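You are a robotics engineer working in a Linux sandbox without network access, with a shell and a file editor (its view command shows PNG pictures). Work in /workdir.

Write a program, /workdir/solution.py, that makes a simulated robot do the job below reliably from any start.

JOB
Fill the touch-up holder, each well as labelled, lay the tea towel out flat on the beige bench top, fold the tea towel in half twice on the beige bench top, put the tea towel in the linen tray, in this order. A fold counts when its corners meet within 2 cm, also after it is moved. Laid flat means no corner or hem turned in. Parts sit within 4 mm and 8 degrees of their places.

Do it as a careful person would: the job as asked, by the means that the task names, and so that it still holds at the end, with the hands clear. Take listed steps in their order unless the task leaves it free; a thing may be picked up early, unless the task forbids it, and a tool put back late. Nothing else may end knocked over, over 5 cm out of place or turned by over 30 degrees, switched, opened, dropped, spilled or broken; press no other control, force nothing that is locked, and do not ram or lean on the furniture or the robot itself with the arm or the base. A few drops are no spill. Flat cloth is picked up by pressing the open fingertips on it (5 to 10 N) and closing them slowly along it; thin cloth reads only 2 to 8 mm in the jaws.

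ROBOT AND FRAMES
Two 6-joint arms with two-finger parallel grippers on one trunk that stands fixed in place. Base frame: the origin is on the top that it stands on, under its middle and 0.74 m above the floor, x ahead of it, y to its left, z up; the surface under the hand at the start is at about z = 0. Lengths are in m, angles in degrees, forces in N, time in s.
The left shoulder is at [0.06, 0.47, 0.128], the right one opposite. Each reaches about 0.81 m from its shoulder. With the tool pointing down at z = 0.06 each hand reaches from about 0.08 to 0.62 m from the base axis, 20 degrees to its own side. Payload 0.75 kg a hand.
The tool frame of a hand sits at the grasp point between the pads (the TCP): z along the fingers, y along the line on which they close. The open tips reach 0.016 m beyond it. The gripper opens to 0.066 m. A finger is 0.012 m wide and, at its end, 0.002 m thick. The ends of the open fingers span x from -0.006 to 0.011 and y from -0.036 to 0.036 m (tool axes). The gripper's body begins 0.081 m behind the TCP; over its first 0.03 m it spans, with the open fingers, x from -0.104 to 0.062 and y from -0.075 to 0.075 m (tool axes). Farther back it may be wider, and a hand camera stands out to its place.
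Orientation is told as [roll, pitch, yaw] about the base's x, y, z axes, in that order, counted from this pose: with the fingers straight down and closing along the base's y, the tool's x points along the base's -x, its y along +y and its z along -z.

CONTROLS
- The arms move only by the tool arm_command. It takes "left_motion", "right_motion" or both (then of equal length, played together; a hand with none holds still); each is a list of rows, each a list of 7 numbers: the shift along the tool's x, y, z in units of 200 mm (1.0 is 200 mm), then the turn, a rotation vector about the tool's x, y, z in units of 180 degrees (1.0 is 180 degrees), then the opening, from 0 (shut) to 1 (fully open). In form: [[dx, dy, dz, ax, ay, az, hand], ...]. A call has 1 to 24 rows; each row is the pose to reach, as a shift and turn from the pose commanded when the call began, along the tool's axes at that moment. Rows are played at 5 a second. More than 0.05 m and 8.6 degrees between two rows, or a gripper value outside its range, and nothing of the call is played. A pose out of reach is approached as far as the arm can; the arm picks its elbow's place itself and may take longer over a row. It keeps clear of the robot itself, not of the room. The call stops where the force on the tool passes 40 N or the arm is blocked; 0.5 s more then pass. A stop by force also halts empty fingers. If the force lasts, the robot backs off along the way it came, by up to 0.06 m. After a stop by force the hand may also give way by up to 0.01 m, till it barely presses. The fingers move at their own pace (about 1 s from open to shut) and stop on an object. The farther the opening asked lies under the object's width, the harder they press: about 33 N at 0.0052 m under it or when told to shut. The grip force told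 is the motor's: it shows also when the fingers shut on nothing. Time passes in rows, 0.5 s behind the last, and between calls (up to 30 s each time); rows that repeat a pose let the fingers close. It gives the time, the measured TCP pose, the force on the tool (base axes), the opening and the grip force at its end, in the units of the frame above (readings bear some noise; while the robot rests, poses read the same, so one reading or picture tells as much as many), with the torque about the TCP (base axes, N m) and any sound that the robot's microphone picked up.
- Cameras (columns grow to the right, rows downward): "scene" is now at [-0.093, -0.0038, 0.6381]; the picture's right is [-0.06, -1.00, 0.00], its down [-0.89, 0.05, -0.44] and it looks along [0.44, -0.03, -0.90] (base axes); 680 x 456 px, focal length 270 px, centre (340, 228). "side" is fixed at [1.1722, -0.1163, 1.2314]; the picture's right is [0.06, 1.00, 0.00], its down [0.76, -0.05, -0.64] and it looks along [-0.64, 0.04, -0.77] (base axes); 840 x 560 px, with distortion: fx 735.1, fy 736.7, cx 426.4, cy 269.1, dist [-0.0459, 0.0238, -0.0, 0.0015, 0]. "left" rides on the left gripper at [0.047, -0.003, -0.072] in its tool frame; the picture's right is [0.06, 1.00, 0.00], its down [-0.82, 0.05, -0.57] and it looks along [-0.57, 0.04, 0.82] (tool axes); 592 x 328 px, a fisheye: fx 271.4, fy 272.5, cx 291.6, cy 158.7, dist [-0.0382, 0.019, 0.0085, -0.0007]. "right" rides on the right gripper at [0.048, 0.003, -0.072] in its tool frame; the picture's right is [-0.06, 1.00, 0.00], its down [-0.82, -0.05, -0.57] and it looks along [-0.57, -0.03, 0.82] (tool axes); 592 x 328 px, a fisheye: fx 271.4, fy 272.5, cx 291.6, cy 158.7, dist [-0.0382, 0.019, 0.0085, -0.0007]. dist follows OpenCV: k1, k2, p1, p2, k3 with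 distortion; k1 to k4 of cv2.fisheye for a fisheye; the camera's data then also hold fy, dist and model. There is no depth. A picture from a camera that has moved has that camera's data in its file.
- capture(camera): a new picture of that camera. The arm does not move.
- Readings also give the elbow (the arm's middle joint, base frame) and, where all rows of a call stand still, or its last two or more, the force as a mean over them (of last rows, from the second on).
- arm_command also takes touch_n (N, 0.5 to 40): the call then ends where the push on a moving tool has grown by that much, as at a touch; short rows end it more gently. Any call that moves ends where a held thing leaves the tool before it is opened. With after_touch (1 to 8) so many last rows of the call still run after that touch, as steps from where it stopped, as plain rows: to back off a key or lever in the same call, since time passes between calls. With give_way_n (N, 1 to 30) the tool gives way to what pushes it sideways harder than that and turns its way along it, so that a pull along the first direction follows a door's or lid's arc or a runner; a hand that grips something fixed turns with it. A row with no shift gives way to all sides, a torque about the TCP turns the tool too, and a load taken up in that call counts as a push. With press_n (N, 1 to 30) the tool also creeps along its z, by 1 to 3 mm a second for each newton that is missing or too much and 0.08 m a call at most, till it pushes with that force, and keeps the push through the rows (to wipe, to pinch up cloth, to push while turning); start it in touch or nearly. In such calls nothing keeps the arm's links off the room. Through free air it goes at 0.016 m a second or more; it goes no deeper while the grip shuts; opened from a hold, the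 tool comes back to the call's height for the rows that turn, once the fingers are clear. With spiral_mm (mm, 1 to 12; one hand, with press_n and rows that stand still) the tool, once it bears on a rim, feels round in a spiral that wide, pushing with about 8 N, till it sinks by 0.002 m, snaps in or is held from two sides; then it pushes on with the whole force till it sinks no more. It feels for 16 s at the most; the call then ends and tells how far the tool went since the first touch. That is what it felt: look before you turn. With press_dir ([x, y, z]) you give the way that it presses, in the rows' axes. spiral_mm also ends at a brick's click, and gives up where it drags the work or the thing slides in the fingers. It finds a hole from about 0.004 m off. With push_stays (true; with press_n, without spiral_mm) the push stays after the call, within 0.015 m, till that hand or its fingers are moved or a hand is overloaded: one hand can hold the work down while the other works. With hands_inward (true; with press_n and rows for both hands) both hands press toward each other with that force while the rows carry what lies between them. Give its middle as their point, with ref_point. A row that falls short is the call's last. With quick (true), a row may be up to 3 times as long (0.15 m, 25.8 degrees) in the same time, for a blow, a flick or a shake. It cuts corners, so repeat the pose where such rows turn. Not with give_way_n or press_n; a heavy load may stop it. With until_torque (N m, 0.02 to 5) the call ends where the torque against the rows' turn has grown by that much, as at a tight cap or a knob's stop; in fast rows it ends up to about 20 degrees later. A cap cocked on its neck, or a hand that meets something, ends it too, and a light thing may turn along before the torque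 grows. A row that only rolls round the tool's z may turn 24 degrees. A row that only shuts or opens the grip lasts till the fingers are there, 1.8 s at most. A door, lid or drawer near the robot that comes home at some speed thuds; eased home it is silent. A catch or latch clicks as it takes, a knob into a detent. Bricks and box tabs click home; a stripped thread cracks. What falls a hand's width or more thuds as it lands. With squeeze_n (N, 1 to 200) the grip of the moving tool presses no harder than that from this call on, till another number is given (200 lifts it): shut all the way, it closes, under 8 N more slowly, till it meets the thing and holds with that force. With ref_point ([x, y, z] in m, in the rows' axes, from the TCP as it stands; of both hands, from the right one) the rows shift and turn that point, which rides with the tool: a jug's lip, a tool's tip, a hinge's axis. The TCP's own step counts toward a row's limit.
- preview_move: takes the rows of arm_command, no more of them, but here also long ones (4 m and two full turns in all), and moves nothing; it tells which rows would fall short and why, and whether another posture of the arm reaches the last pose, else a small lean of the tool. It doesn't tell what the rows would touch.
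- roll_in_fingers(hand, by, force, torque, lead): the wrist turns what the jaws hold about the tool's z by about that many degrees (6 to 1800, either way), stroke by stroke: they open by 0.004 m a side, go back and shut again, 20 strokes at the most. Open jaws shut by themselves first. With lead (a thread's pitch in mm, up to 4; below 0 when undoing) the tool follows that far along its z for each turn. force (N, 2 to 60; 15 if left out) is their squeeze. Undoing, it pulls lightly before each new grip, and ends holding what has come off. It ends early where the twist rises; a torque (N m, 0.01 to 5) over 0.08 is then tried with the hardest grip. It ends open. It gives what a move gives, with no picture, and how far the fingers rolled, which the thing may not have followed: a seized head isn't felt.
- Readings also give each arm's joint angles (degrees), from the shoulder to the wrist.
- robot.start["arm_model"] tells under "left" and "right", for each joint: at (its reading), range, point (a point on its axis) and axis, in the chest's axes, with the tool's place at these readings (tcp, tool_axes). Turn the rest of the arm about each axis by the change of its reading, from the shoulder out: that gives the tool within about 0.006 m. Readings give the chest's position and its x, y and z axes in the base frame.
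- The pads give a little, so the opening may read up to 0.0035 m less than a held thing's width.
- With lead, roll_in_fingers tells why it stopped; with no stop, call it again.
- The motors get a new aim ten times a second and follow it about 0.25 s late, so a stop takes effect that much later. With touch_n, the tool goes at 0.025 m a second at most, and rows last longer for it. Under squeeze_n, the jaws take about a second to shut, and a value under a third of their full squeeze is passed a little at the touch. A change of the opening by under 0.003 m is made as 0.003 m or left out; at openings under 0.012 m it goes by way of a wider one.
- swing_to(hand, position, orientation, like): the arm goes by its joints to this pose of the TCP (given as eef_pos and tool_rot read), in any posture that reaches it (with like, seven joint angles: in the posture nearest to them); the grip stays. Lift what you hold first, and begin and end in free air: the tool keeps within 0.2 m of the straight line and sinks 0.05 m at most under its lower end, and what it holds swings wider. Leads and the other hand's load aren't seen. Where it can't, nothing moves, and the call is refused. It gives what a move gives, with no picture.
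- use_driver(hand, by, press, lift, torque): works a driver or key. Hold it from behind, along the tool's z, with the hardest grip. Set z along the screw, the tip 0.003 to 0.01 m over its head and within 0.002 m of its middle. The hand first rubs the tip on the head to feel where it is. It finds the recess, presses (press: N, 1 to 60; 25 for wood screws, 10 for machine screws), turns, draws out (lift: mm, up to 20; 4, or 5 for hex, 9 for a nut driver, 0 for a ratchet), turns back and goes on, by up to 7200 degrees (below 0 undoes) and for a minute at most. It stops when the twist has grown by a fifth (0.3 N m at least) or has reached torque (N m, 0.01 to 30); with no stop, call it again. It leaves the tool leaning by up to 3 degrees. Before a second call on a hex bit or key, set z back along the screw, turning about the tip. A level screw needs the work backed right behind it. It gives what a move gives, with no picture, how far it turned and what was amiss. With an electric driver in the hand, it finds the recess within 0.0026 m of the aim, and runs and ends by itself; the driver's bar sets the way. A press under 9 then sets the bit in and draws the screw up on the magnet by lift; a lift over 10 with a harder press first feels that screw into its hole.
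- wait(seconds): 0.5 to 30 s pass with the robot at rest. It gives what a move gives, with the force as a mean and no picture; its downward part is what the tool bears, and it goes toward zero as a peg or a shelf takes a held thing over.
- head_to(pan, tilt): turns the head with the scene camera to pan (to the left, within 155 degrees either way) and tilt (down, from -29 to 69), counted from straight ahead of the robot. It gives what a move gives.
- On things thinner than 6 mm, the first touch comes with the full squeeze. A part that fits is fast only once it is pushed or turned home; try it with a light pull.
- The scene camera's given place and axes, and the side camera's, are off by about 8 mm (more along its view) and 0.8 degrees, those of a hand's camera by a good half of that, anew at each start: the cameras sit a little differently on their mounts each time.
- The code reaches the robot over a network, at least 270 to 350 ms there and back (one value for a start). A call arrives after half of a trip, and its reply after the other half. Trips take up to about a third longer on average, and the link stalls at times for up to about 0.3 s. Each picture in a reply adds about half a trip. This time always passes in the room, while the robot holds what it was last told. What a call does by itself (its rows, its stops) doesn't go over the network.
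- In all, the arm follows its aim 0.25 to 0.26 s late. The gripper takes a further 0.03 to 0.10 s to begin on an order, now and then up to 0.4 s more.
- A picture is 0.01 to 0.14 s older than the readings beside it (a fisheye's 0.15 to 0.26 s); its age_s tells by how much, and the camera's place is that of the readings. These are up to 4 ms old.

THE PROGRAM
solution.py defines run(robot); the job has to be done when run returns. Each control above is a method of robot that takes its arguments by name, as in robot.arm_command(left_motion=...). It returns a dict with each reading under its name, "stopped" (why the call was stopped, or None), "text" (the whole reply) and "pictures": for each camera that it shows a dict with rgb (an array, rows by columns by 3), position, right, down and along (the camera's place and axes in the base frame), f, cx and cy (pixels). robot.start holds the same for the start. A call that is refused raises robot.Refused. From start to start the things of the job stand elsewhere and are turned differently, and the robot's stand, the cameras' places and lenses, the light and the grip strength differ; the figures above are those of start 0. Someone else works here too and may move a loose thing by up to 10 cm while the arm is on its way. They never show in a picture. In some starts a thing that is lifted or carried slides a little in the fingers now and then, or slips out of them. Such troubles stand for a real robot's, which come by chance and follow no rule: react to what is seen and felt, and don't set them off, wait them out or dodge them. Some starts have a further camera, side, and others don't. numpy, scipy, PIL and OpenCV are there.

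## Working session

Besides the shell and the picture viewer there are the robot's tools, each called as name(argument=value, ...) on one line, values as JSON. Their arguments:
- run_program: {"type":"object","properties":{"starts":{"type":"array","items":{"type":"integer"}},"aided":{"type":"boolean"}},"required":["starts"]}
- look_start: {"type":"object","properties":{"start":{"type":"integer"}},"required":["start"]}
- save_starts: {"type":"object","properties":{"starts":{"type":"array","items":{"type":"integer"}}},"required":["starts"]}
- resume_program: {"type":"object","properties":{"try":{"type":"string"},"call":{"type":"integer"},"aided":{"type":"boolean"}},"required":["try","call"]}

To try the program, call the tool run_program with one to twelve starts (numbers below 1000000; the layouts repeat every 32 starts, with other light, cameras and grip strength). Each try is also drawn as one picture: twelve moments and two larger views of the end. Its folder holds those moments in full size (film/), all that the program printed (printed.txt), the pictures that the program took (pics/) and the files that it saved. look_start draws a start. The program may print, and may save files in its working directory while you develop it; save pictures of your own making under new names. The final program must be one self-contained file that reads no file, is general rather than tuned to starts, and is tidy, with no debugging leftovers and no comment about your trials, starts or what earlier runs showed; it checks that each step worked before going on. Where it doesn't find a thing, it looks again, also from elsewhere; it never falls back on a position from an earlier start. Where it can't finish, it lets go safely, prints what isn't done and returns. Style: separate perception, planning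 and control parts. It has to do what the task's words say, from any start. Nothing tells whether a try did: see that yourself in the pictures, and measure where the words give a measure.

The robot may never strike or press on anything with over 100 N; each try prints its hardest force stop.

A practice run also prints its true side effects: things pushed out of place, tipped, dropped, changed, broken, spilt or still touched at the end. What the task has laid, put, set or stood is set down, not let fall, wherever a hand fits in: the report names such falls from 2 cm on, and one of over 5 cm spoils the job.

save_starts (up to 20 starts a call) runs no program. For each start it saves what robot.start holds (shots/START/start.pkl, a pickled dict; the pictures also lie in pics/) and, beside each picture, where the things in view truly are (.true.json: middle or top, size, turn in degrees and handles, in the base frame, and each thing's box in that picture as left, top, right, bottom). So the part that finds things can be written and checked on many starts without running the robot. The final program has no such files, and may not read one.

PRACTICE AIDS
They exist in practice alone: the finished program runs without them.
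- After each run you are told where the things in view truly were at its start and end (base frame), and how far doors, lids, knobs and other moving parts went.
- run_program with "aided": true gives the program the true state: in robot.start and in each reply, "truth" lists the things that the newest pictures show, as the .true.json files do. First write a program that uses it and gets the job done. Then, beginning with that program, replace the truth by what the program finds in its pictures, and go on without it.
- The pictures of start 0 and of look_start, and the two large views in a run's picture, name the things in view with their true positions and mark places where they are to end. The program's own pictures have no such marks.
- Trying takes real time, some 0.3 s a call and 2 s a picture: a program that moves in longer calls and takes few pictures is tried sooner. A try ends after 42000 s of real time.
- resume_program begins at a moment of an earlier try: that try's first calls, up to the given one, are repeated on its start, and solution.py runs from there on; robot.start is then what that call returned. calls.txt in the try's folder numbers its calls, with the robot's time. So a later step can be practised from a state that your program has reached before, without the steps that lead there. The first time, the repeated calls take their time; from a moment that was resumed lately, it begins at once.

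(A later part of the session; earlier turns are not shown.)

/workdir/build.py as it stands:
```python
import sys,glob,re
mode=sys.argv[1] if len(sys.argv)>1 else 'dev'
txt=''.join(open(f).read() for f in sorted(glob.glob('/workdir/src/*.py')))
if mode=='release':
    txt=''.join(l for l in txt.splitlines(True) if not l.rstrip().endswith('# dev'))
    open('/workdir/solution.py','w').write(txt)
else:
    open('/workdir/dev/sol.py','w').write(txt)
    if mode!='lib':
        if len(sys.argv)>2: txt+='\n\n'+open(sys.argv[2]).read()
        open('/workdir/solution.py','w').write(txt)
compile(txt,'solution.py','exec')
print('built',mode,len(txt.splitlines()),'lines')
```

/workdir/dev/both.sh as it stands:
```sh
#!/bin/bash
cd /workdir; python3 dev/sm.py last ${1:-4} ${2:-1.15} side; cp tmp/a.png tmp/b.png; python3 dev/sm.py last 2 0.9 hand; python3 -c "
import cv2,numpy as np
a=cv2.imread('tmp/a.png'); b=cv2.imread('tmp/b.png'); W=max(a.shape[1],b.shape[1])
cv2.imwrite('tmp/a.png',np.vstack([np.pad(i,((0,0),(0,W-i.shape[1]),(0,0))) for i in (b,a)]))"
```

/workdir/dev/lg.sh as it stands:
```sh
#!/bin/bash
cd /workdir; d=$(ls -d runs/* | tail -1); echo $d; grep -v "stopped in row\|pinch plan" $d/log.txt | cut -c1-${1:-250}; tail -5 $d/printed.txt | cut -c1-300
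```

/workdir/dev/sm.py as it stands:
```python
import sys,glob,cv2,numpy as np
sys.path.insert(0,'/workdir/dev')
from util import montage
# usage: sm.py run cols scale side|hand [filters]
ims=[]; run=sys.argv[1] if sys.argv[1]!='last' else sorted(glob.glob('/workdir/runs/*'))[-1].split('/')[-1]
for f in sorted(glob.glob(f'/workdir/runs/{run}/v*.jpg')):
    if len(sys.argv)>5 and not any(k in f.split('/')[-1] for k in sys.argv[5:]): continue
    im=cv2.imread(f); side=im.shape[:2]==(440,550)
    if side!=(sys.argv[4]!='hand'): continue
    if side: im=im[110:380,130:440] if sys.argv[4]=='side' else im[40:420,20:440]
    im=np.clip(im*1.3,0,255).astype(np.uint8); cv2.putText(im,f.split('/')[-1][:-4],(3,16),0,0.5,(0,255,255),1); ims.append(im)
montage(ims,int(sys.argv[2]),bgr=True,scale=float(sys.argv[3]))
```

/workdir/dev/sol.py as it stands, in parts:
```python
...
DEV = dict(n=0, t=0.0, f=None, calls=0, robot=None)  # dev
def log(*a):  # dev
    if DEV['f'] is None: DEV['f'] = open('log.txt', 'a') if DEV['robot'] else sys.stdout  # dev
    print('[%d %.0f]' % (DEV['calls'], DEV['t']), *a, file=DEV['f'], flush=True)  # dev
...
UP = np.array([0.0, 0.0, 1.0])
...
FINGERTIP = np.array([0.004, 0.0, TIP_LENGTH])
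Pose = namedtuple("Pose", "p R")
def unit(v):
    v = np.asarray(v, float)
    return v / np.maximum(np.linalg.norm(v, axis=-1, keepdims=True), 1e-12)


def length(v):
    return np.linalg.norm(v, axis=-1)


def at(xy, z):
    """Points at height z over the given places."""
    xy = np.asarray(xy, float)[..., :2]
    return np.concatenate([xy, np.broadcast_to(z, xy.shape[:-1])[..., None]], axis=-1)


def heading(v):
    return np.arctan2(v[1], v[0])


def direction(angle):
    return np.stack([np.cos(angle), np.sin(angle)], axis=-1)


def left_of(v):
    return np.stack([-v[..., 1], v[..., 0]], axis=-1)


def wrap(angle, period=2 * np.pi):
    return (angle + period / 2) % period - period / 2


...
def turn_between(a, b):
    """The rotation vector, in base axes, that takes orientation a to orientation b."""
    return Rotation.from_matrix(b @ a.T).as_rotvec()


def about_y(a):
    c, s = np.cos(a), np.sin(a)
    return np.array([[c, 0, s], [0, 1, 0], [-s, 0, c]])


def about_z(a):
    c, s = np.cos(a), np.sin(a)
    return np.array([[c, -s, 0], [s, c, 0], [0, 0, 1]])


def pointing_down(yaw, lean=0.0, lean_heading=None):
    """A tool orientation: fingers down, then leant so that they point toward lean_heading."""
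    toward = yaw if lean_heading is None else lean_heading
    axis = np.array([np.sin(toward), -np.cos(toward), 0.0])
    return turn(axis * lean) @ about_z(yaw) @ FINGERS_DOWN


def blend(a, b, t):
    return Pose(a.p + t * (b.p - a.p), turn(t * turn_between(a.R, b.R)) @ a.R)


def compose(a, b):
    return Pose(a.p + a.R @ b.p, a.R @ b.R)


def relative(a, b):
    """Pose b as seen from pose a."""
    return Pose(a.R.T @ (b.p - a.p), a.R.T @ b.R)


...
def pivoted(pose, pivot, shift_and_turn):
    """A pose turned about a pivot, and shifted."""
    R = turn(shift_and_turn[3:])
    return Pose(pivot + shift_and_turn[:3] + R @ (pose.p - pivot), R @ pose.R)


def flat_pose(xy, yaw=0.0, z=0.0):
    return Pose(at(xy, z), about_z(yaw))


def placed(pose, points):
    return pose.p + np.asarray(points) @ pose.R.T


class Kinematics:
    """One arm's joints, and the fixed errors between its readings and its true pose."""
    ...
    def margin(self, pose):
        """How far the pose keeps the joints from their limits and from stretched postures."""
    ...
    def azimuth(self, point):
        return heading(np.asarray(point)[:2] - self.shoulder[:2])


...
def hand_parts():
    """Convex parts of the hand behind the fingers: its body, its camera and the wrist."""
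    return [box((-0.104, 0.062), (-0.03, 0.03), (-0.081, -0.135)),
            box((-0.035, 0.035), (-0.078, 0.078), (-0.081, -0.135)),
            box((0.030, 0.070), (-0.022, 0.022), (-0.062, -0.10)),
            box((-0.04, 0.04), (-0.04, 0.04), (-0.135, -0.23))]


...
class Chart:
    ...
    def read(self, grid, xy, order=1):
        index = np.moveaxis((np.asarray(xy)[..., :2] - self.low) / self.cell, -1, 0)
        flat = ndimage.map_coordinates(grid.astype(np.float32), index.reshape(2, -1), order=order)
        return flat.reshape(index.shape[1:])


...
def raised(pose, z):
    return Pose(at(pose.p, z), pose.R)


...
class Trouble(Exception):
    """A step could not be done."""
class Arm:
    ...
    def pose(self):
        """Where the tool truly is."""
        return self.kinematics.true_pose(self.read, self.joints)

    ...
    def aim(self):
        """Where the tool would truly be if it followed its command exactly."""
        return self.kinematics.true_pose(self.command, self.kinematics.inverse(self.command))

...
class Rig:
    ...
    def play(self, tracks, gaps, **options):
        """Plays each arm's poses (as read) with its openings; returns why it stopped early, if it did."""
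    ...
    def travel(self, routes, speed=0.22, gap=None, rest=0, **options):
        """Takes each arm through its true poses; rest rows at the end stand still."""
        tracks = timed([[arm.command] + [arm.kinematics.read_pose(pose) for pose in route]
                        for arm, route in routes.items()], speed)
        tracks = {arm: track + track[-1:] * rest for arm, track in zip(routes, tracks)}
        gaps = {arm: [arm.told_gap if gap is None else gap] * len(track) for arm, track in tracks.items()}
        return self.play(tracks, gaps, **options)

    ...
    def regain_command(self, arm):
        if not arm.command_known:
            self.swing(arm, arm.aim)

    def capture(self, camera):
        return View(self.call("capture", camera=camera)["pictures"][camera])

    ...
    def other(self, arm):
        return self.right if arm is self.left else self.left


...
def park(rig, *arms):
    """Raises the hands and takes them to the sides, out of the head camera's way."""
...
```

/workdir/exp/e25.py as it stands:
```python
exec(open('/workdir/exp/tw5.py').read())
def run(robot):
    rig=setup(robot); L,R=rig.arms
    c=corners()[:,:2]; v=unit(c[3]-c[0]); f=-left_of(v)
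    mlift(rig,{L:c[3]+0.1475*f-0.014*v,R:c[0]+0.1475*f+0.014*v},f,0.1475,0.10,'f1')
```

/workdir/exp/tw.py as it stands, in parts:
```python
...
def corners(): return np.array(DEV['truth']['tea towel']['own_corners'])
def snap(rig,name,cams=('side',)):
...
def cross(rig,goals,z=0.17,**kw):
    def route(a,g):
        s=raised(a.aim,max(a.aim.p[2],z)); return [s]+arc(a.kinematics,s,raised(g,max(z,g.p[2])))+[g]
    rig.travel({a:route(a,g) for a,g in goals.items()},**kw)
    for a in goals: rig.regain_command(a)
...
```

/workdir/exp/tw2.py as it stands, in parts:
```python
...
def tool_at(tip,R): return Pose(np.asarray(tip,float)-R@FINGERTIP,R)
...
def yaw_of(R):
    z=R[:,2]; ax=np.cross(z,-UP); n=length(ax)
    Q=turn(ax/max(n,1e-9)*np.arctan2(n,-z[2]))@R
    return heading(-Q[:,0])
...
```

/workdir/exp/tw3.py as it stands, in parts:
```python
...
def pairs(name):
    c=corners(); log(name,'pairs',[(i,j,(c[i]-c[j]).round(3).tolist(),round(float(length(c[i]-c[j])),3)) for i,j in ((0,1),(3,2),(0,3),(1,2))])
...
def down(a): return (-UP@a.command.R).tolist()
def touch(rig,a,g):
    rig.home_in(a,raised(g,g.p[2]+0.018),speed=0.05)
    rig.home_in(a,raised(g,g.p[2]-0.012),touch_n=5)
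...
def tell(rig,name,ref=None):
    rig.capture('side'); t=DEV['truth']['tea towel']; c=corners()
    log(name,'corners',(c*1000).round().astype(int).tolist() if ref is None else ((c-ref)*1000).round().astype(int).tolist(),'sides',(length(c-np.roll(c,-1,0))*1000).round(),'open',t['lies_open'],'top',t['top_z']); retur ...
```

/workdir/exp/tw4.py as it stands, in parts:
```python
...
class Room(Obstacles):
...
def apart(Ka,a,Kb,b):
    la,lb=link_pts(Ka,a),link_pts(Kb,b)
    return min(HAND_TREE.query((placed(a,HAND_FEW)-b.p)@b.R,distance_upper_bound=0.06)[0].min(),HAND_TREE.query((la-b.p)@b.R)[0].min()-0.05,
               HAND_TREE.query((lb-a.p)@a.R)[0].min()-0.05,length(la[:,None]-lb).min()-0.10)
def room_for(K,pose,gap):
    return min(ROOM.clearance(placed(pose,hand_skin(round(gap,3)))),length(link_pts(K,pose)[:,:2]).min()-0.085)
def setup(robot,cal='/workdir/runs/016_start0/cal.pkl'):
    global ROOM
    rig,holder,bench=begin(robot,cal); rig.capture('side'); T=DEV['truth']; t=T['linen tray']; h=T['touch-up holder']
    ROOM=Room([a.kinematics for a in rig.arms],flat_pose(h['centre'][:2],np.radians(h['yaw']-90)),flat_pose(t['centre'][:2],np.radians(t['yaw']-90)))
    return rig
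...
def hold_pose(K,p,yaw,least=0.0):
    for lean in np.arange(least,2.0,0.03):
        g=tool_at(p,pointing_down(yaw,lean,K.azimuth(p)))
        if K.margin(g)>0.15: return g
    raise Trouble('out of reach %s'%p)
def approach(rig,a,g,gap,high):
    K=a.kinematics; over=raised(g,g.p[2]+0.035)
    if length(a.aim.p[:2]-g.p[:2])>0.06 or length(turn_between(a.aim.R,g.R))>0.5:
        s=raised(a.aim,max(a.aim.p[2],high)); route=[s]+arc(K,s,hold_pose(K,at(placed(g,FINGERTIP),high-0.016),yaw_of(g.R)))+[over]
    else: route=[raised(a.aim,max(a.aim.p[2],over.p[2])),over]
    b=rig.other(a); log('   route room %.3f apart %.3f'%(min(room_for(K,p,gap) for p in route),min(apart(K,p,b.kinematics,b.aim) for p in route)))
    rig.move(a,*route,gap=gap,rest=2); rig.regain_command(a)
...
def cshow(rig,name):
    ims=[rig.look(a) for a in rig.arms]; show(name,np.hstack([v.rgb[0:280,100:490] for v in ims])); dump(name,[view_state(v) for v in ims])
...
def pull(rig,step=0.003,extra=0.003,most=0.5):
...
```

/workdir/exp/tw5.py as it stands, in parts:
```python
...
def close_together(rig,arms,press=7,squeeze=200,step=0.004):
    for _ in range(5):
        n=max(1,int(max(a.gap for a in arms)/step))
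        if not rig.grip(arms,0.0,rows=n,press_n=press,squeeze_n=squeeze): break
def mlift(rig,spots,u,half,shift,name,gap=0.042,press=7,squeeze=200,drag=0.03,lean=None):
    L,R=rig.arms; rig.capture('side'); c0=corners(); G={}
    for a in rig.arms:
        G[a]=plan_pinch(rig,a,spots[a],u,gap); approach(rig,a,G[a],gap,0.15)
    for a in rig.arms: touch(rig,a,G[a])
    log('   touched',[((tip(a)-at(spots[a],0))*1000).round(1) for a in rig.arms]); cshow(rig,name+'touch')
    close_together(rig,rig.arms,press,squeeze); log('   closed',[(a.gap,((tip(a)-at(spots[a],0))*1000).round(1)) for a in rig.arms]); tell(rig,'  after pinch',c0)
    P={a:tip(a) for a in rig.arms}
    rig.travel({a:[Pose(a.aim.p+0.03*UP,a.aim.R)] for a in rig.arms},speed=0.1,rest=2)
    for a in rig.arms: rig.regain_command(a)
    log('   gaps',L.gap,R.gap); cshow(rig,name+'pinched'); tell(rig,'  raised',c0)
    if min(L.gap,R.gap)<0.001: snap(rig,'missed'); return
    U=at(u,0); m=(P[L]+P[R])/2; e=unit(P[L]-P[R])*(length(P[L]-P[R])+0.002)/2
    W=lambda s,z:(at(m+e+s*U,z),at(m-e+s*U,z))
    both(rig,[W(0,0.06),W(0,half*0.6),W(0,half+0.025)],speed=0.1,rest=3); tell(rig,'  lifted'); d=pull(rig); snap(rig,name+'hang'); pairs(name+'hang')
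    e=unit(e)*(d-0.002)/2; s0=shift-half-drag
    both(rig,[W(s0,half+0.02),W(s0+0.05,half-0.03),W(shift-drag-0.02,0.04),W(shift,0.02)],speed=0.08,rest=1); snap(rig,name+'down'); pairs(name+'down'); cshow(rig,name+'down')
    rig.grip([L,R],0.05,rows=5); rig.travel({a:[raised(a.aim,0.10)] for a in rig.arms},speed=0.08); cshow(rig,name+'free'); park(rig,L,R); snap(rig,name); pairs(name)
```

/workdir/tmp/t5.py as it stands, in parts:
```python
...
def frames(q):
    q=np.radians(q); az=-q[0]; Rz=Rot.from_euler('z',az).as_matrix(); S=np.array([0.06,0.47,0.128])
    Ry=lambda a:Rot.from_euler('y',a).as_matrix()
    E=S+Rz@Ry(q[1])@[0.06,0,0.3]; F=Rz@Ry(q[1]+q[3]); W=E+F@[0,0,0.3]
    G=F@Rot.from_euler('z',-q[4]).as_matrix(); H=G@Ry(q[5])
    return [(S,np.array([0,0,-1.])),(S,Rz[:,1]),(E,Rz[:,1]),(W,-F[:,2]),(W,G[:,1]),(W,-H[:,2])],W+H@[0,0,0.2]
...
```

```bash
cd /workdir && cat >> exp/tw5.py <<'EOF'
def tilt_of(R): return np.arcsin(R[2,1])
def torque(a): return np.array(DEV['reply'][a.side+'_ft_torque'])
def level(rig,arms,press=6,most=6):
    """presses and turns each hand till both fingertips bear"""
    turns={a:0.0 for a in arms}; hist={a:[] for a in arms}
    for k in range(most):
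        tr={}
        for a in arms:
            c=a.command; axis=unit(np.cross(c.R[:,1],UP)); goal=pivoted(c,placed(c,FINGERTIP),np.r_[0,0,0,axis*turns[a]]); tr[a]=[goal]*3
        kw=dict(press_dir=down(arms[0])) if len(arms)==1 else {}
        rig.play(tr,{a:[a.told_gap]*3 for a in arms},press_n=press,**kw,**(dict(push_stays=True) if len(arms)==1 else {}))
        done=True
        for a in arms:
            axis=unit(np.cross(a.pose.R[:,1],UP)); tilt=tilt_of(a.pose.R); cop=-(torque(a)@axis)/max(a.force[2],3)/(a.gap/2)
            hist[a].append('%.2f/%.2f/%.0f'%(np.degrees(tilt),cop,a.force[2]))
            turns[a]=0.0 if abs(cop)<0.45 and abs(tilt)<0.012 else -tilt-np.radians(0.5)*np.clip(cop,-1,1) if tilt*cop>0 else -np.radians(0.5)*np.clip(cop,-1,1)
            done&=turns[a]==0.0
        if done: break
    for a in arms: log('   level',a.side,*hist[a],'at',tip(a))
EOF
python3 - <<'EOF'
import re
s=open('/workdir/exp/tw5.py').read()
s=s.replace("""    for a in rig.arms: touch(rig,a,G[a])
    log('   touched'""","""    for a in rig.arms: touch(rig,a,G[a]); level(rig,[a],press)
    log('   touched'""")
open('/workdir/exp/tw5.py','w').write(s)
EOF
python3 - <<'EOF'
import numpy as np
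R=np.diag([-1.,1,-1]); 
from scipy.spatial.transform import Rotation as Ro
axis=np.cross(R[:,1],[0,0,1]); print(axis, 'tool x',R[:,0]); Q=Ro.from_rotvec(axis*0.1).as_matrix()@R; print('tilt',Q[2,1])
# +tilt: +y finger is high, the -y finger bears: torque about TCP = (-y*g/2) x (F z)
print('torque along axis for +tilt',np.cross(-R[:,1],[0,0,1])@axis)
EOF
sed -i 's/,0.1475,0.10,.f1.)/,0.1475,0.10,"f1",press=6)/' exp/e25.py; python3 build.py dev exp/e25.py
```

```text
[1. 0. 0.] tool x [-1.  0.  0.]
tilt 0.09983341664682815
torque along axis for +tilt -1.0
built dev 1668 lines
```

resume_program(try="runs/031_start0", call=371, aided=true)

```text
start 0: the program ran to its end; ended at 759 s after 46 calls; force stops 0; side effects: none; picture: runs/040_start0/film.png
truly, at the start (base frame, m): cleaner bottle middle [0.035, 0.133, 0.053], turned -175.0 degrees; swab tube middle [0.122, 0.154, 0.043], turned -133.0 degrees; cavity paint pot middle [0.221, 0.215, 0.03], turned 92.0 degrees; primer pot middle [0.304, 0.379, 0.03], turned -76.0 degrees; thinner bottle middle [0.389, 0.181, 0.04], turned 47.0 degrees; polish jar middle [0.181, 0.385, 0.028], turned 116.0 degrees; grease pot middle [0.268, 0.461, 0.028], turned -78.0 degrees; brush tube middle [0.024, 0.278, 0.043], turned 170.0 degrees; sanding paste pot middle [0.326, 0.313, 0.028], turned -26.0 degrees; tea towel middle [0.434, -0.061, 0.021], its own corners [[0.446, -0.108, 0.002], [0.314, -0.132, 0.01], [0.495, 0.01, 0.03], [0.559, -0.116, 0.001]], 22% lying open; beige bench top top [0.26, -0.02, 0.0], turned 90.0 degrees; tray top [0.41, -0.415, 0.004], turned 90.0 degrees; touch-up holder middle [0.475, 0.32, 0.016], turned 90.0 degrees; linen tray middle [0.41, -0.415, 0.015],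 turned 90.0 degrees
truly, at the end (base frame, m): cleaner bottle middle [0.403, 0.261, 0.059], turned -161.0 degrees; swab tube middle [0.402, 0.322, 0.049], turned -78.0 degrees; cavity paint pot middle [0.402, 0.383, 0.036], turned 136.0 degrees; primer pot middle [0.464, 0.262, 0.036], turned -83.0 degrees; thinner bottle middle [0.463, 0.321, 0.046], turned 38.0 degrees; polish jar middle [0.465, 0.382, 0.034], turned 139.0 degrees; grease pot middle [0.525, 0.261, 0.034], turned -100.0 degrees; brush tube middle [0.526, 0.321, 0.049], turned -106.0 degrees; sanding paste pot middle [0.526, 0.382, 0.034], turned -5.0 degrees; tea towel middle [0.35, -0.02, 0.003], its own corners [[0.278, -0.235, 0.001], [0.289, -0.233, 0.001], [0.293, 0.196, 0.001], [0.277, 0.198, 0.004]], 52% lying open; beige bench top top [0.26, -0.02, 0.0], turned 90.0 degrees; tray top [0.41, -0.415, 0.004], turned 90.0 degrees; linen tray middle [0.41, -0.415, 0.015], turned 90.0 degrees; touch-up holder middle [0.469, 0.322, 0.016], turned 90.0 degrees; steel parts dish middle [0.12, 0.81, 0.191], turned 90.0 degrees
```

```bash
cd /workdir && dev/lg.sh; dev/both.sh 4 1.1
```

```text
runs/040_start0
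[3 0]    plan left [0.3065 0.1823] dev/lean/roll [  0.   0. -40.] room 0.033 apart 0.254
[3 0]    route room 0.045 apart 0.211
[5 694]    plan right [ 0.3075 -0.2207] dev/lean/roll [ 0.  0. 45.] room 0.049 apart 0.243
[5 694]    route room 0.068 apart 0.231
[14 708]    level left 0.75/1.41/10 -0.16/-0.74/5 0.23/0.67/9 -0.06/-0.95/6 -0.06/-0.24/8 at [ 0.3081  0.1794 -0.    ]
[20 718]    level right -0.66/-1.16/11 0.35/1.29/6 0.14/-0.48/8 0.04/0.23/8 at [ 0.3084 -0.22    0.0029]
[20 718]    touched [array([ 1.8, -3.3, -0. ]), array([1. , 0.7, 2.9])]
[23 724]    closed [(0.0024, array([ 1.9, -3.3, -0. ])), (0.0022, array([0.8, 0.8, 2.9]))]
[24 724]   after pinch corners [[25, -7, 0], [-14, -5, 0], [-15, 0, 0], [20, -3, 0]] sides [245. 426. 253. 435.] open 0.9 top 0.019
[27 728]    gaps 0.0024 0.0024
[30 728]   raised corners [[23, -3, 0], [-17, -2, 0], [-19, 0, 0], [19, -1, 0]] sides [244. 423. 250. 433.] open 0.88 top 0.036
[30 728]    pair route apart, room [0.2462 0.0621]
[32 733]   lifted corners [[284, -237, 30], [305, -231, 31], [306, 193, 29], [295, 194, 26]] sides [ 22. 424.  11. 431.] open 0.1 top 0.174
[35 737]    pull [0.405 0.408 0.41 ] [2.6 5.9 9. ]
[36 737] f1hang [[0.292, -0.236, 0.034], [0.307, -0.228, 0.035], [0.306, 0.192, 0.036], [0.295, 0.193, 0.032]] open 0.08 top 0.178 sides [0.017 0.42  0.012 0.429] diag [0.428 0.421]
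[36 737] f1hang pairs [(0, 1, [-0.015, -0.008, -0.001], 0.017), (3, 2, [-0.011, 0.001, -0.004], 0.012), (0, 3, [-0.003, -0.429, 0.002], 0.429), (1, 2, [0.001, -0.42, -0.001], 0.42)]
[36 737]    pair route apart, room [0.2535 0.0007]
[38 743] f1down [[0.278, -0.237, 0.001], [0.289, -0.234, 0.001], [0.292, 0.195, 0.001], [0.276, 0.197, 0.004]] open 0.47 top 0.034 sides [0.011 0.429 0.016 0.434] diag [0.432 0.431]
[38 743] f1down pairs [(0, 1, [-0.011, -0.003, 0.0], 0.011), (3, 2, [-0.016, 0.002, 0.003], 0.016), (0, 3, [0.002, -0.434, -0.003], 0.434), (1, 2, [-0.003, -0.429, 0.0], 0.429)]
[46 758] f1 [[0.278, -0.235, 0.001], [0.289, -0.233, 0.001], [0.293, 0.196, 0.001], [0.277, 0.198, 0.004]] open 0.52 top 0.019 sides [0.011 0.429 0.016 0.433] diag [0.431 0.431]
[46 758] f1 pairs [(0, 1, [-0.011, -0.002, 0.0], 0.011), (3, 2, [-0.016, 0.002, 0.003], 0.016), (0, 3, [0.001, -0.433, -0.003], 0.433), (1, 2, [-0.004, -0.429, 0.0], 0.429)]
```

View /workdir/tmp/a.png

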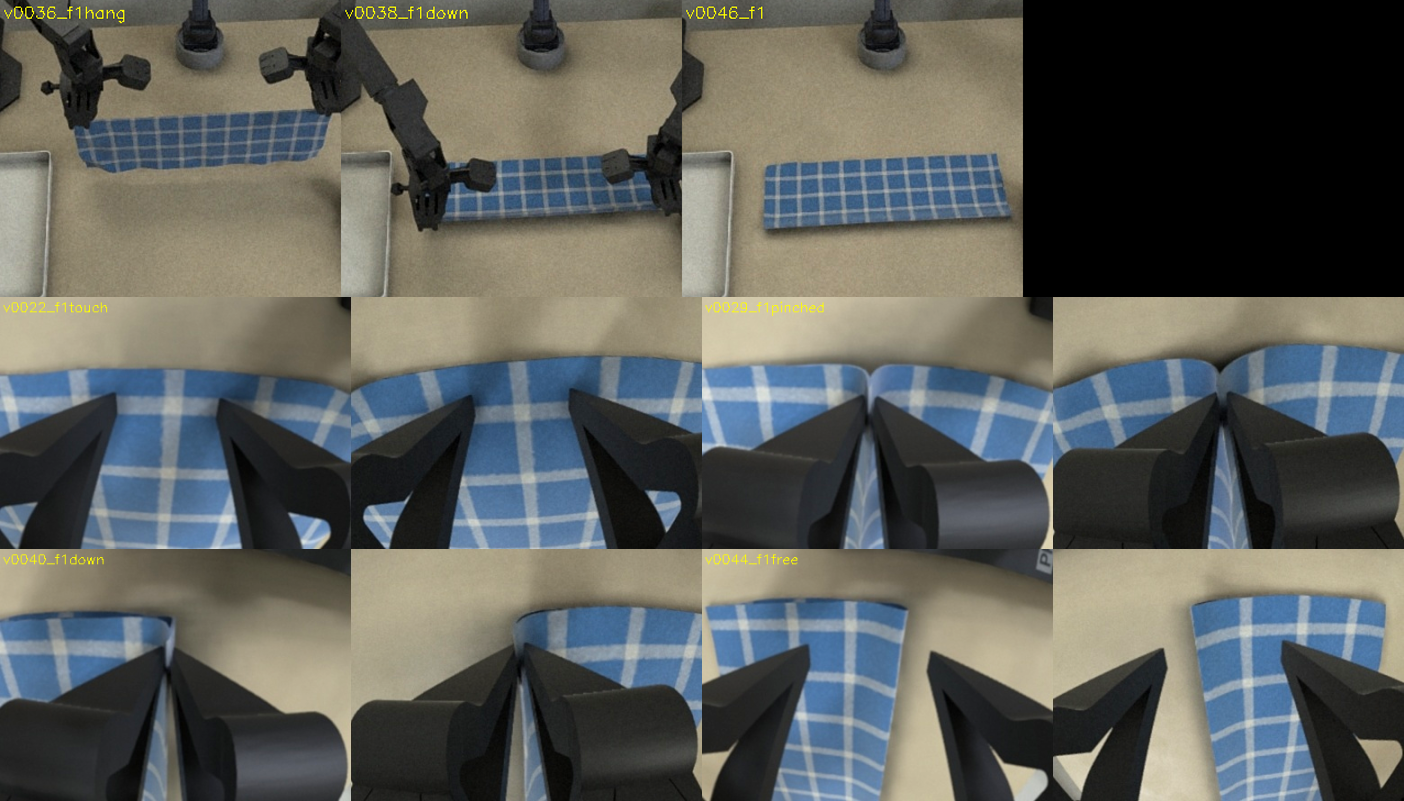

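```bash
cd /workdir && cat > exp/tw6.py <<'EOF'
exec(open('/workdir/exp/tw5.py').read())
def pinch_options(K,spot,u,gap,z=0.0):
    out=[]
    for flip in (0,np.pi):
        yaw=heading(u)+np.pi/2+flip
        for lean in np.radians(np.arange(-35,36,5)):
            g=tool_at(at(spot,z),pointing_down(yaw,lean))
            if min(K.margin(g),K.margin(raised(g,g.p[2]+0.06)))>0.12 and room_for(K,g,gap)>0.01: out.append((abs(lean)+0.05*abs(wrap(yaw-K.azimuth(spot))),g))
    return out
def lay_frames(end,n,half,tilt,drag=0.04,low=0.008):
    """spine frames from hanging to laid; the hands move along n"""
    F=lambda s,z,t: Pose(at(end-s*n,z),about_z(heading(n))@about_y(t))
    s0=half+drag-0.02
    return [F(s0,half+0.015,0.0),F(s0-0.05,half-0.03,tilt*0.3),F(drag+0.02,0.04,tilt),F(drag*0.5,low+0.008,tilt),F(0,low,tilt)]
def dense(frames,step=0.04):
    out=[]
    for a,b in zip(frames,frames[1:]):
        n=int(max(length(b.p-a.p)/step,length(turn_between(a.R,b.R))/0.25))+1; out+=[blend(a,b,t) for t in np.arange(1,n+1)/n]
    return out
def plan_mlift(rig,spots,u,gap,half,end,n,tilt,z=0.0,drag=0.04):
    L,R=rig.arms; best=None; m=np.mean(spots,0)
    for sl,sr in (spots,spots[::-1]):
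        nn=-left_of(unit(sl-sr)); n2=n
        if (-left_of(left_of(n))@n)<0: pass
        base=Pose(at(m,z),about_z(heading(nn if n[0]>0 else -nn)))
        fr=lay_frames(end,n,half,tilt,drag); up=[base,Pose(at(m,half*0.7),base.R),fr[0]]; frames=dense(up+fr[1:],0.08)
        opts={}
        for a,s in ((L,sl),(R,sr)):
            opts[a]=[]
            for c,g in pinch_options(a.kinematics,s,u,gap,z):
                route=[compose(f,relative(base,g)) for f in frames]; mg=min(a.kinematics.margin(p) for p in route)
                if mg>0.05:
                    room=min(room_for(a.kinematics,p,0.0) for p in route); low=placed(route[-1],np.vstack(hand_parts()))[:,2].min()
                    if room>0.008 and low>0.008: opts[a].append((c,g,route,mg,room,low))
            log('   options',a.side,s,len(opts[a]))
        for ol,orr in sorted(itertools.product(opts[L],opts[R]),key=lambda o:o[0][0]+o[1][0]):
            c=ol[0]+orr[0]
            if best and c>=best[0]: break
            d=apart(L.kinematics,ol[1],R.kinematics,orr[1])
            if d>0.02: d=min(d,*(apart(L.kinematics,p,R.kinematics,q) for p,q in zip(ol[2],orr[2])))
            if d>0.02: best=(c,{L:ol[1],R:orr[1]},base,fr,d,ol[3:],orr[3:])
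    if best is None: raise Trouble('no plan')
    log('   plan cost %.2f apart %.3f'%(best[0],best[4]),np.round(best[5],3),np.round(best[6],3),[np.degrees([np.arccos(-g.R[2,2]),yaw_of(g.R)]).round() for g in best[1].values()])
    return best[1:4]
def fold(rig,spots,u,half,end,n,name,gap=0.042,press=6,tilt=np.radians(45),z=0.0,drag=0.04,squeeze=200):
    L,R=rig.arms; rig.capture('side'); c0=corners()
    G,base,fr=plan_mlift(rig,spots,u,gap,half,end,n,tilt,z,drag)
    for a in rig.arms: approach(rig,a,G[a],gap,0.15)
    for a in rig.arms: touch(rig,a,G[a]); level(rig,[a],press)
    cshow(rig,name+'touch'); close_together(rig,rig.arms,press,squeeze)
    log('   closed',[(a.gap,((tip(a)-placed(G[a],FINGERTIP))*1000).round(1)) for a in rig.arms]); tell(rig,'  after pinch',c0)
    P={a:a.pose for a in rig.arms}
    rig.travel({a:[Pose(a.aim.p+0.03*UP,a.aim.R)] for a in rig.arms},speed=0.1,rest=2)
    for a in rig.arms: rig.regain_command(a)
    log('   gaps',L.gap,R.gap); cshow(rig,name+'pinched'); tell(rig,'  raised',c0)
    if min(L.gap,R.gap)<0.001: snap(rig,'missed'); raise Trouble('missed')
    rel={a:relative(base,P[a]) for a in rig.arms}
    def follow(frames,**kw): return rig.travel({a:[compose(f,rel[a]) for f in frames] for a in rig.arms},**kw)
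    follow(dense([raised(base,0.03),raised(base,half*0.7),fr[0]]),speed=0.1,rest=3); tell(rig,'  lifted'); pull(rig); snap(rig,name+'hang'); pairs(name+'hang')
    rel={a:relative(fr[0],a.aim) for a in rig.arms}
    for a in rig.arms: rel[a].p[1]-=0.002*np.sign(rel[a].p[1])
    follow(dense(fr),speed=0.08,rest=1); log('   tips',tip(L),tip(R)); snap(rig,name+'down'); pairs(name+'down'); cshow(rig,name+'down')
    rig.travel({a:[Pose(a.aim.p+0.006*UP,a.aim.R)] for a in rig.arms},speed=0.01,gap=0.018)
    rig.travel({a:[Pose(a.aim.p+at(0.035*n,0.02),a.aim.R),Pose(a.aim.p+at(0.045*n,0.08),a.aim.R)] for a in rig.arms},speed=0.06); cshow(rig,name+'free'); snap(rig,name+'free'); pairs(name+'free')
    rig.travel({a:[Pose(a.aim.p+at(unit(a.aim.p-rig.other(a).aim.p)*0.05,0.05),a.aim.R)] for a in rig.arms}); park(rig,L,R); snap(rig,name); pairs(name)
EOF
cat > exp/e27.py <<'EOF'
exec(open('/workdir/exp/tw6.py').read())
def run(robot):
    rig=setup(robot); L,R=rig.arms
    c=corners()[:,:2]; v=unit(c[3]-c[0]); f=-left_of(v)
    n=direction(np.radians(-135)); mid=np.array([0.31,-0.04])
    fold(rig,[c[3]+0.1475*f-0.014*v,c[0]+0.1475*f+0.014*v],f,0.1475,mid+0.074*n,n,'f1')
    c=corners()[:,:2]; v=unit(c[3]+c[2]-c[0]-c[1]); f=left_of(v); f=f*np.sign(f@n); hem=max((c[0]+c[3])/2,(c[1]+c[2])/2,key=lambda p:p@f); m=c.mean(0)
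    fold(rig,[hem+0.014*f,m+(0.145-0.016)*f],v,0.2175,np.array([0.25,-0.04]),np.array([-1.0,0.0]),'f2',z=0.002)
EOF
python3 build.py dev exp/e27.py
cat > dev/t22.py <<'EOF'
from util import *
import sol
src=open('/workdir/dev/sol.py').read(); g={}; exec(src,g); exec(open('/workdir/exp/tw6.py').read(),g); globals().update({k:v for k,v in g.items() if not k.startswith('__')})
class A:
    def __init__(s,side): s.side=side; s.kinematics=Kinematics(side)
class Rg: arms=[A('left'),A('right')]
g['ROOM']=Room([a.kinematics for a in Rg.arms],flat_pose((0.469,0.322)),flat_pose((0.41,-0.415)))
n=direction(np.radians(-135)); mid=np.array([0.31,-0.04]); import time; t=time.time()
plan_mlift(Rg,[np.array([0.306,0.182]),np.array([0.307,-0.22])],np.array([1.0,0]),0.042,0.1475,mid+0.074*n,n,np.radians(45)); print(time.time()-t)
plan_mlift(Rg,[mid+0.06*n,mid-0.06*n],left_of(n),0.042,0.2175,np.array([0.25,-0.04]),np.array([-1.0,0.0]),np.radians(45)); print(time.time()-t)
EOF
cd dev && python3 t22.py
```

```text
built dev 1671 lines
[0 0]    options left [0.306 0.182] 0
[0 0]    options right [ 0.307 -0.22 ] 0
[0 0]    options left [ 0.307 -0.22 ] 0
[0 0]    options right [0.306 0.182] 0Traceback (most recent call last):
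  File "/workdir/dev/t22.py", line 9, in <module>
    plan_mlift(Rg,[np.array([0.306,0.182]),np.array([0.307,-0.22])],np.array([1.0,0]),0.042,0.1475,mid+0.074*n,n,np.radians(45)); print(time.time()-t)
    ~~~~~~~~~~^^^^^^^^^^^^^^^^^^^^^^^^^^^^^^^^^^^^^^^^^^^^^^^^^^^^^^^^^^^^^^^^^^^^^^^^^^^^^^^^^^^^^^^^^^^^^^^^^^^^^^^^^^^^^^^^^^
  File "<string>", line 42, in plan_mlift
Trouble: no plan
```

```bash
cd /workdir/dev && python3 - <<'EOF'
s=open('t22.py').read().split("n=direction")[0]
s+='''
import time
g['log']=lambda *a: print('     ',*a) if 'plan' in str(a[0]) else None
for ang,mid in ((180,(0.28,-0.02)),(195,(0.29,-0.02)),(205,(0.31,-0.02)),(165,(0.29,-0.04)),(155,(0.29,-0.06)),(0,(0.25,-0.02)),(20,(0.25,-0.04)),(-20,(0.25,-0.04))):
    n=direction(np.radians(ang)); mid=np.array(mid); print(ang,mid)
    try: plan_mlift(Rg,[np.array([0.306,0.182]),np.array([0.307,-0.22])],np.array([1.0,0]),0.042,0.1475,mid+0.074*n,n,np.radians(45))
    except Trouble: print('      no fold 1')
    try: plan_mlift(Rg,[mid+0.06*n,mid-0.06*n],left_of(n),0.042,0.2175,np.array([0.25,-0.04]),np.array([-1.0,0.0]),np.radians(45))
    except Trouble: print('      no fold 2')
'''
open('t22.py','w').write(s)
EOF
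time python3 t22.py
```

```text
180 [ 0.28 -0.02]
         plan cost 0.07 apart 0.247 [0.604 0.055 0.021] [0.559 0.061 0.021] [array([  0., -90.]), array([ 0., 90.])]
      no fold 2
195 [ 0.29 -0.02]
         plan cost 0.07 apart 0.247 [0.77  0.02  0.021] [0.172 0.03  0.021] [array([  0., -90.]), array([ 0., 90.])]
      no fold 2
205 [ 0.31 -0.02]
         plan cost 0.51 apart 0.245 [0.579 0.01  0.014] [0.073 0.018 0.016] [array([ 15., -90.]), array([10., 90.])]
      no fold 2
165 [ 0.29 -0.04]
         plan cost 0.07 apart 0.247 [0.325 0.055 0.021] [0.768 0.059 0.021] [array([  0., -90.]), array([ 0., 90.])]
      no fold 2
155 [ 0.29 -0.06]
      no fold 1
      no fold 2
0 [ 0.25 -0.02]
         plan cost 0.25 apart 0.210 [0.343 0.01  0.016] [0.503 0.019 0.021] [array([ 10., -90.]), array([ 0., 90.])]
      no fold 2
20 [ 0.25 -0.04]
         plan cost 0.25 apart 0.210 [0.603 0.008 0.016] [0.153 0.053 0.021] [array([ 10., -90.]), array([ 0., 90.])]
      no fold 2
-20 [ 0.25 -0.04]
      no fold 1
      no fold 2
real	0m6.659s
user	0m6.242s
sys	0m0.455s
```

```bash
cd /workdir/dev && python3 - <<'EOF'
s=open('t22.py').read().split("import time\ng['log']")[0]
s+='''
L,R=Rg.arms
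for ang,mid in ((90,(0.31,-0.03)),(180,(0.26,-0.02)),(205,(0.29,-0.02))):
  n=direction(np.radians(ang)); mid=np.array(mid); print(ang,mid)
  for sl,sr in ((mid+0.06*n,mid-0.06*n),(mid-0.06*n,mid+0.06*n)):
    ol=pinch_options(L.kinematics,sl,left_of(n),0.042); orr=pinch_options(R.kinematics,sr,left_of(n),0.042)
    D=lambda g:tuple(np.degrees([np.arccos(-g.R[2,2])*np.sign(-g.R[:2,2]@unit(sl-sr)),yaw_of(g.R)]).round().astype(int).tolist())
    print('  L',sl,[D(g) for c,g in ol]); print('  R',sr,[D(g) for c,g in orr])
    res=sorted([(a[0]+b[0],apart(L.kinematics,a[1],R.kinematics,b[1]),D(a[1]),D(b[1])) for a in ol for b in orr])
    print('   ',[(round(float(r[1]),3),r[2],r[3]) for r in res if r[1]>0.02][:6])
for ang in (-135,):
  for half,span in ((0.2175,0.12),):
    for n,end in (((-1.0,0),(0.25,-0.04)),((-1.0,0),(0.20,-0.04)),((1.0,0),(0.40,-0.04))):
      n=np.array(n); fr=lay_frames(np.array(end),n,half,np.radians(45))
      for lean,flip in ((30,0),(15,np.pi),(20,np.pi)):
        base=Pose(np.zeros(3),about_z(heading(n))); out=[]
        for a,s in ((L,1),(R,-1)):
            gg=tool_at([0,s*span/2,0],pointing_down(-s*np.pi/2+flip,np.radians(lean),-s*np.pi/2)); out.append([compose(f,relative(base,gg)) for f in fr])
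        print(n,end,lean,flip,'margins',np.round([L.kinematics.margin(p) for p in out[0]],2),np.round([R.kinematics.margin(p) for p in out[1]],2),'low %.3f'%placed(out[0][-1],np.vstack(hand_parts()))[:,2].min(),'room %.3f'%room_for(L.kinematics,out[0][-1],0.0),'apart %.3f'%apart(L.kinematics,out[0][-1],R.kinematics,out[1][-1]))
'''
open('t23.py','w').write(s)
EOF
time python3 t23.py
```

```text
90 [ 0.31 -0.03]
  L [0.31 0.03] [(-20, -90), (-15, -90), (-10, -90), (-5, -90), (0, -90), (5, -90), (10, -90), (15, -90), (20, -90), (25, -90), (30, -90), (35, -90), (35, 90), (30, 90), (25, 90), (20, 90), (15, 90), (10, 90), (5, 90), (0, 90), (-5, 90), (-10, 90), (-15, 90), (-20, 90)]
  R [ 0.31 -0.09] [(-35, -90), (-30, -90), (-25, -90), (-20, -90), (-15, -90), (-10, -90), (-5, -90), (0, -90), (5, -90), (10, -90), (15, -90), (20, -90), (25, -90), (30, -90), (35, -90), (35, 90), (30, 90), (25, 90), (20, 90), (15, 90), (10, 90), (5, 90), (0, 90), (-5, 90), (-10, 90), (-15, 90), (-20, 90), (-25, 90), (-30, 90), (-35, 90)]
    [(0.025, (10, 90), (-15, -90)), (0.025, (15, 90), (-10, -90)), (0.027, (5, 90), (-20, -90)), (0.027, (20, 90), (-5, -90)), (0.028, (25, 90), (0, -90)), (0.028, (0, 90), (-25, -90))]
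  L [ 0.31 -0.09] [(-15, -90), (-20, -90), (-25, -90), (-30, -90), (-35, -90), (-35, 90), (-30, 90), (-25, 90), (-20, 90), (-15, 90), (-10, 90)]
  R [0.31 0.03] [(35, -90), (30, -90), (25, -90), (20, -90), (15, -90), (10, -90), (5, -90), (0, -90), (-5, -90), (0, 90), (5, 90), (10, 90), (15, 90), (20, 90), (25, 90), (30, 90), (35, 90)]
    []
180 [ 0.26 -0.02]
  L [ 0.2  -0.02] [(-35, 0), (-30, 0), (-25, 0), (-20, 0), (-15, 0), (-10, 0), (-5, 0), (0, 0), (5, 0), (10, 0), (15, 0), (20, 0), (25, 0), (15, 180), (10, 180), (5, 180), (0, 180), (-5, 180), (-10, 180), (-15, 180), (-20, 180), (-25, 180), (-30, 180), (-35, 180)]
  R [ 0.32 -0.02] [(-30, 0), (-25, 0), (-20, 0), (-15, 0), (-10, 0), (-5, 0), (0, 0), (5, 0), (10, 0), (15, 0), (20, 0), (25, 0), (30, 0), (35, 0), (35, 180), (30, 180), (25, 180), (20, 180), (15, 180), (10, 180), (5, 180), (0, 180), (-5, 180), (-10, 180), (-15, 180), (-20, 180), (-25, 180), (-30, 180)]
    [(0.025, (10, 180), (-15, 0)), (0.025, (15, 180), (-10, 0)), (0.027, (5, 180), (-20, 0)), (0.028, (0, 180), (-25, 0)), (0.033, (15, 180), (-15, 0)), (0.036, (0, 180), (-30, 0))]
  L [ 0.32 -0.02] [(10, 0), (5, 0), (0, 0), (-5, 0), (-10, 0), (-15, 0), (-20, 0), (-25, 0), (-30, 0), (-35, 0), (-35, 180), (-30, 180), (-25, 180), (-20, 180), (-15, 180), (-10, 180), (-5, 180), (0, 180), (5, 180), (10, 180)]
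  R [ 0.2  -0.02] [(35, 0), (30, 0), (25, 0), (20, 0), (15, 0), (10, 0), (5, 0), (0, 0), (-5, 0), (-10, 0), (-15, 0), (-20, 0), (-25, 0), (-15, 180), (-10, 180), (-5, 180), (0, 180), (5, 180), (10, 180), (15, 180), (20, 180), (25, 180), (30, 180), (35, 180)]
    [(0.025, (10, 0), (-15, 180)), (0.02, (10, 0), (-25, 0))]
205 [ 0.29 -0.02]
  L [ 0.2356 -0.0454] [(-35, 25), (-30, 25), (-25, 25), (-20, 25), (-15, 25), (-10, 25), (-5, 25), (0, 25), (5, 25), (10, 25), (15, 25), (20, 25), (25, 25), (30, 25), (35, 25), (35, -155), (30, -155), (25, -155), (20, -155), (15, -155), (10, -155), (5, -155), (0, -155), (-5, -155), (-10, -155), (-15, -155), (-20, -155), (-25, -155), (-30, -155), (-35, -155)]
  R [0.3444 0.0054] [(-5, 25), (0, 25), (5, 25), (10, 25), (15, 25), (20, 25), (25, 25), (30, 25), (35, 25), (35, -155), (30, -155), (25, -155), (20, -155), (15, -155), (10, -155), (5, -155), (0, -155), (-5, -155)]
    [(0.022, (20, -155), (-5, 25)), (0.028, (25, -155), (0, 25)), (0.036, (30, -155), (0, 25)), (0.032, (25, -155), (-5, 25)), (0.027, (30, -155), (5, 25)), (0.044, (30, -155), (-5, 25))]
  L [0.3444 0.0054] [(35, 25), (30, 25), (25, 25), (20, 25), (15, 25), (10, 25), (5, 25), (0, 25), (-5, 25), (-10, 25), (-15, 25), (-20, 25), (-25, 25), (-30, 25), (-35, 25), (-35, -155), (-30, -155), (-25, -155), (-20, -155), (-15, -155), (-10, -155), (-5, -155), (0, -155), (5, -155), (10, -155), (15, -155), (20, -155), (25, -155), (30, -155), (35, -155)]
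  R [ 0.2356 -0.0454] [(35, 25), (30, 25), (25, 25), (20, 25), (15, 25), (10, 25), (5, 25), (0, 25), (-5, 25), (-10, 25), (-15, 25), (-20, 25), (-25, 25), (-30, 25), (-35, 25), (-35, -155), (-30, -155), (-25, -155), (-20, -155), (-15, -155), (-10, -155), (-5, -155), (0, -155), (5, -155), (10, -155), (15, -155), (20, -155), (25, -155), (30, -155), (35, -155)]
    [(0.025, (10, 25), (-15, -155)), (0.025, (15, 25), (-10, -155)), (0.027, (20, 25), (-5, -155)), (0.027, (5, 25), (-20, -155)), (0.028, (25, 25), (0, -155)), (0.028, (0, 25), (-25, -155))]
[-1.  0.] (0.25, -0.04) 30 0 margins [-0.26  0.7   0.03 -0.03 -0.03] [ 0.3   0.71 -0.32 -0.33 -0.29] low 0.001 room 0.052 apart 0.030
[-1.  0.] (0.25, -0.04) 15 3.141592653589793 margins [-0.26  0.4   0.43  0.48  0.5 ] [-0.26  0.77  0.36  0.34  0.34] low 0.012 room 0.025 apart 0.033
[-1.  0.] (0.25, -0.04) 20 3.141592653589793 margins [-0.26  0.53  0.34  0.37  0.36] [-0.02  0.83  0.2   0.14  0.15] low 0.008 room 0.042 apart 0.049
[-1.  0.] (0.2, -0.04) 30 0 margins [0.2  0.69 0.11 0.08 0.09] [ 0.63  0.64 -0.15 -0.14 -0.1 ] low 0.001 room 0.005 apart 0.030
[-1.  0.] (0.2, -0.04) 15 3.141592653589793 margins [-0.26  0.56  0.51  0.56  0.57] [0.33 0.68 0.45 0.43 0.45] low 0.012 room 0.002 apart 0.033
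[-1.  0.] (0.2, -0.04) 20 3.141592653589793 margins [-0.26  0.61  0.42  0.43  0.44] [0.46 0.75 0.28 0.26 0.28] low 0.008 room 0.005 apart 0.049
[1. 0.] (0.4, -0.04) 30 0 margins [0.79 0.83 0.4  0.23 0.12] [0.78 0.85 0.55 0.4  0.33] low 0.001 room 0.093 apart 0.030
[1. 0.] (0.4, -0.04) 15 3.141592653589793 margins [ 0.17  0.39  0.23 -0.26 -0.26] [0.24 0.51 0.46 0.29 0.2 ] low 0.012 room 0.081 apart 0.033
[1. 0.] (0.4, -0.04) 20 3.141592653589793 margins [ 0.19  0.43  0.31  0.09 -0.26] [0.27 0.56 0.5  0.34 0.26] low 0.008 room 0.069 apart 0.049
real	0m4.767s
user	0m4.864s
sys	0m0.056s
```

```bash
cd /workdir && python3 - <<'EOF'
s=open('exp/tw6.py').read()
s=s.replace("return [F(s0,half+0.015,0.0),F(s0-0.05,half-0.03,tilt*0.3),","k=0.6 if n[0]<0 else 0.0\n    return [F(s0,half+0.015,tilt*k),F(s0-0.05,half-0.03,tilt*(0.3+0.7*k)),")
s+='''
def slide(rig,now,goal,local,press=2,step=0.05):
    """now, goal: flat poses of the piece; local: arm -> point in the piece's frame"""
    count=int(max(length(placed(now,at(p,0))-placed(goal,at(p,0))) for p in local.values())*1.12/step)+1; turned=turn_between(now.R,goal.R)[2]; Y={}
    for a,p in local.items():
        K=a.kinematics; p0,p1=placed(now,at(p,0)),placed(goal,at(p,0)); Y[a]=K.azimuth(p0)+wrap(K.azimuth(p1)-K.azimuth(p0)-turned)/2
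        g=hold_pose(K,p0,Y[a]); approach(rig,a,g,0.0,0.15)
    for a,p in local.items(): touch(rig,a,hold_pose(a.kinematics,placed(now,at(p,0)),Y[a]))
    own={a:(tip(a)-now.p)@now.R*[1,1,0] for a in local}
    for k in range(1,count+1):
        f=blend(now,goal,k/count); routes={}
        for a in local:
            g=hold_pose(a.kinematics,at(placed(f,own[a]*(1+0.02*k/count)),tip(a)[2]),Y[a]+turned*k/count); routes[a]=[g]
        log('   slide',k,[(tip(a)*1000).round() for a in local],'dist %.4f'%length(np.subtract(*[tip(a) for a in local])),'apart %.3f'%apart(rig.left.kinematics,routes[rig.left][0],rig.right.kinematics,routes[rig.right][0]),'room',[round(room_for(a.kinematics,routes[a][0],0.0),3) for a in local],[a.force[2] for a in local])
        rig.travel(routes,speed=0.06,press_n=press)
    rig.travel({a:[Pose(a.aim.p+0.04*UP,a.aim.R)] for a in local},speed=0.1)
    for a in local: rig.regain_command(a)
'''
open('exp/tw6.py','w').write(s)
EOF
cat > exp/e27.py <<'EOF'
exec(open('/workdir/exp/tw6.py').read())
def strip(n):
    c=corners()[:,:2]; v=unit(c[3]+c[2]-c[0]-c[1]); f=left_of(v); f=f*np.sign(f@n); return c.mean(0),v,f
def run(robot):
    rig=setup(robot); L,R=rig.arms
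    c=corners()[:,:2]; v=unit(c[3]-c[0]); f=-left_of(v); n=np.array([-1.0,0.0])
    fold(rig,[c[3]+0.1475*f-0.014*v,c[0]+0.1475*f+0.014*v],f,0.1475,np.array([0.21,-0.03]),n,'f1')
    m,v,f=strip(n); now=flat_pose(m+0.073*f,heading(v))
    slide(rig,now,flat_pose((0.30,-0.05),np.pi-0.001),{L:np.array([0.15,0.04]),R:np.array([-0.17,-0.04])}); park(rig,L,R); snap(rig,'turned'); pairs('turned')
    m,v,f=strip(np.array([0,-1.0])); c=corners()[:,:2]; hem=max((c[0]+c[3])/2,(c[1]+c[2])/2,key=lambda p:p@f)
    fold(rig,[hem+0.014*f,m+(0.145-0.016)*f],v,0.2175,np.array([0.24,-0.05]),n,'f2',z=0.002)
EOF
python3 build.py dev exp/e27.py; cd dev; python3 - <<'EOF'
s=open('t22.py').read().split("import time\ng['log']")[0]
s+='''
n=np.array([-1.0,0])
plan_mlift(Rg,[np.array([0.306,0.182]),np.array([0.307,-0.22])],np.array([1.0,0]),0.042,0.1475,np.array([0.21,-0.03]),n,np.radians(45))
plan_mlift(Rg,[np.array([0.30,0.01]),np.array([0.30,-0.107])],np.array([1.0,0]),0.042,0.2175,np.array([0.24,-0.05]),n,np.radians(45))
'''
exec(s)
EOF
```

```text
built dev 1674 lines
[0 0]    options left [0.306 0.182] 10
[0 0]    options right [ 0.307 -0.22 ] 11
[0 0]    options left [ 0.307 -0.22 ] 0
[0 0]    options right [0.306 0.182] 0
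[0 0]    plan cost 0.07 apart 0.247 [0.636 0.055 0.021] [0.568 0.053 0.021] [array([  0., -90.]), array([ 0., 90.])]
[0 0]    options left [0.3  0.01] 1
[0 0]    options right [ 0.3   -0.107] 10
[0 0]    options left [ 0.3   -0.107] 0
[0 0]    options right [0.3  0.01] 1Traceback (most recent call last):
  File "<stdin>", line 7, in <module>
  File "<string>", line 12, in <module>
  File "<string>", line 43, in plan_mlift
Trouble: no plan
```

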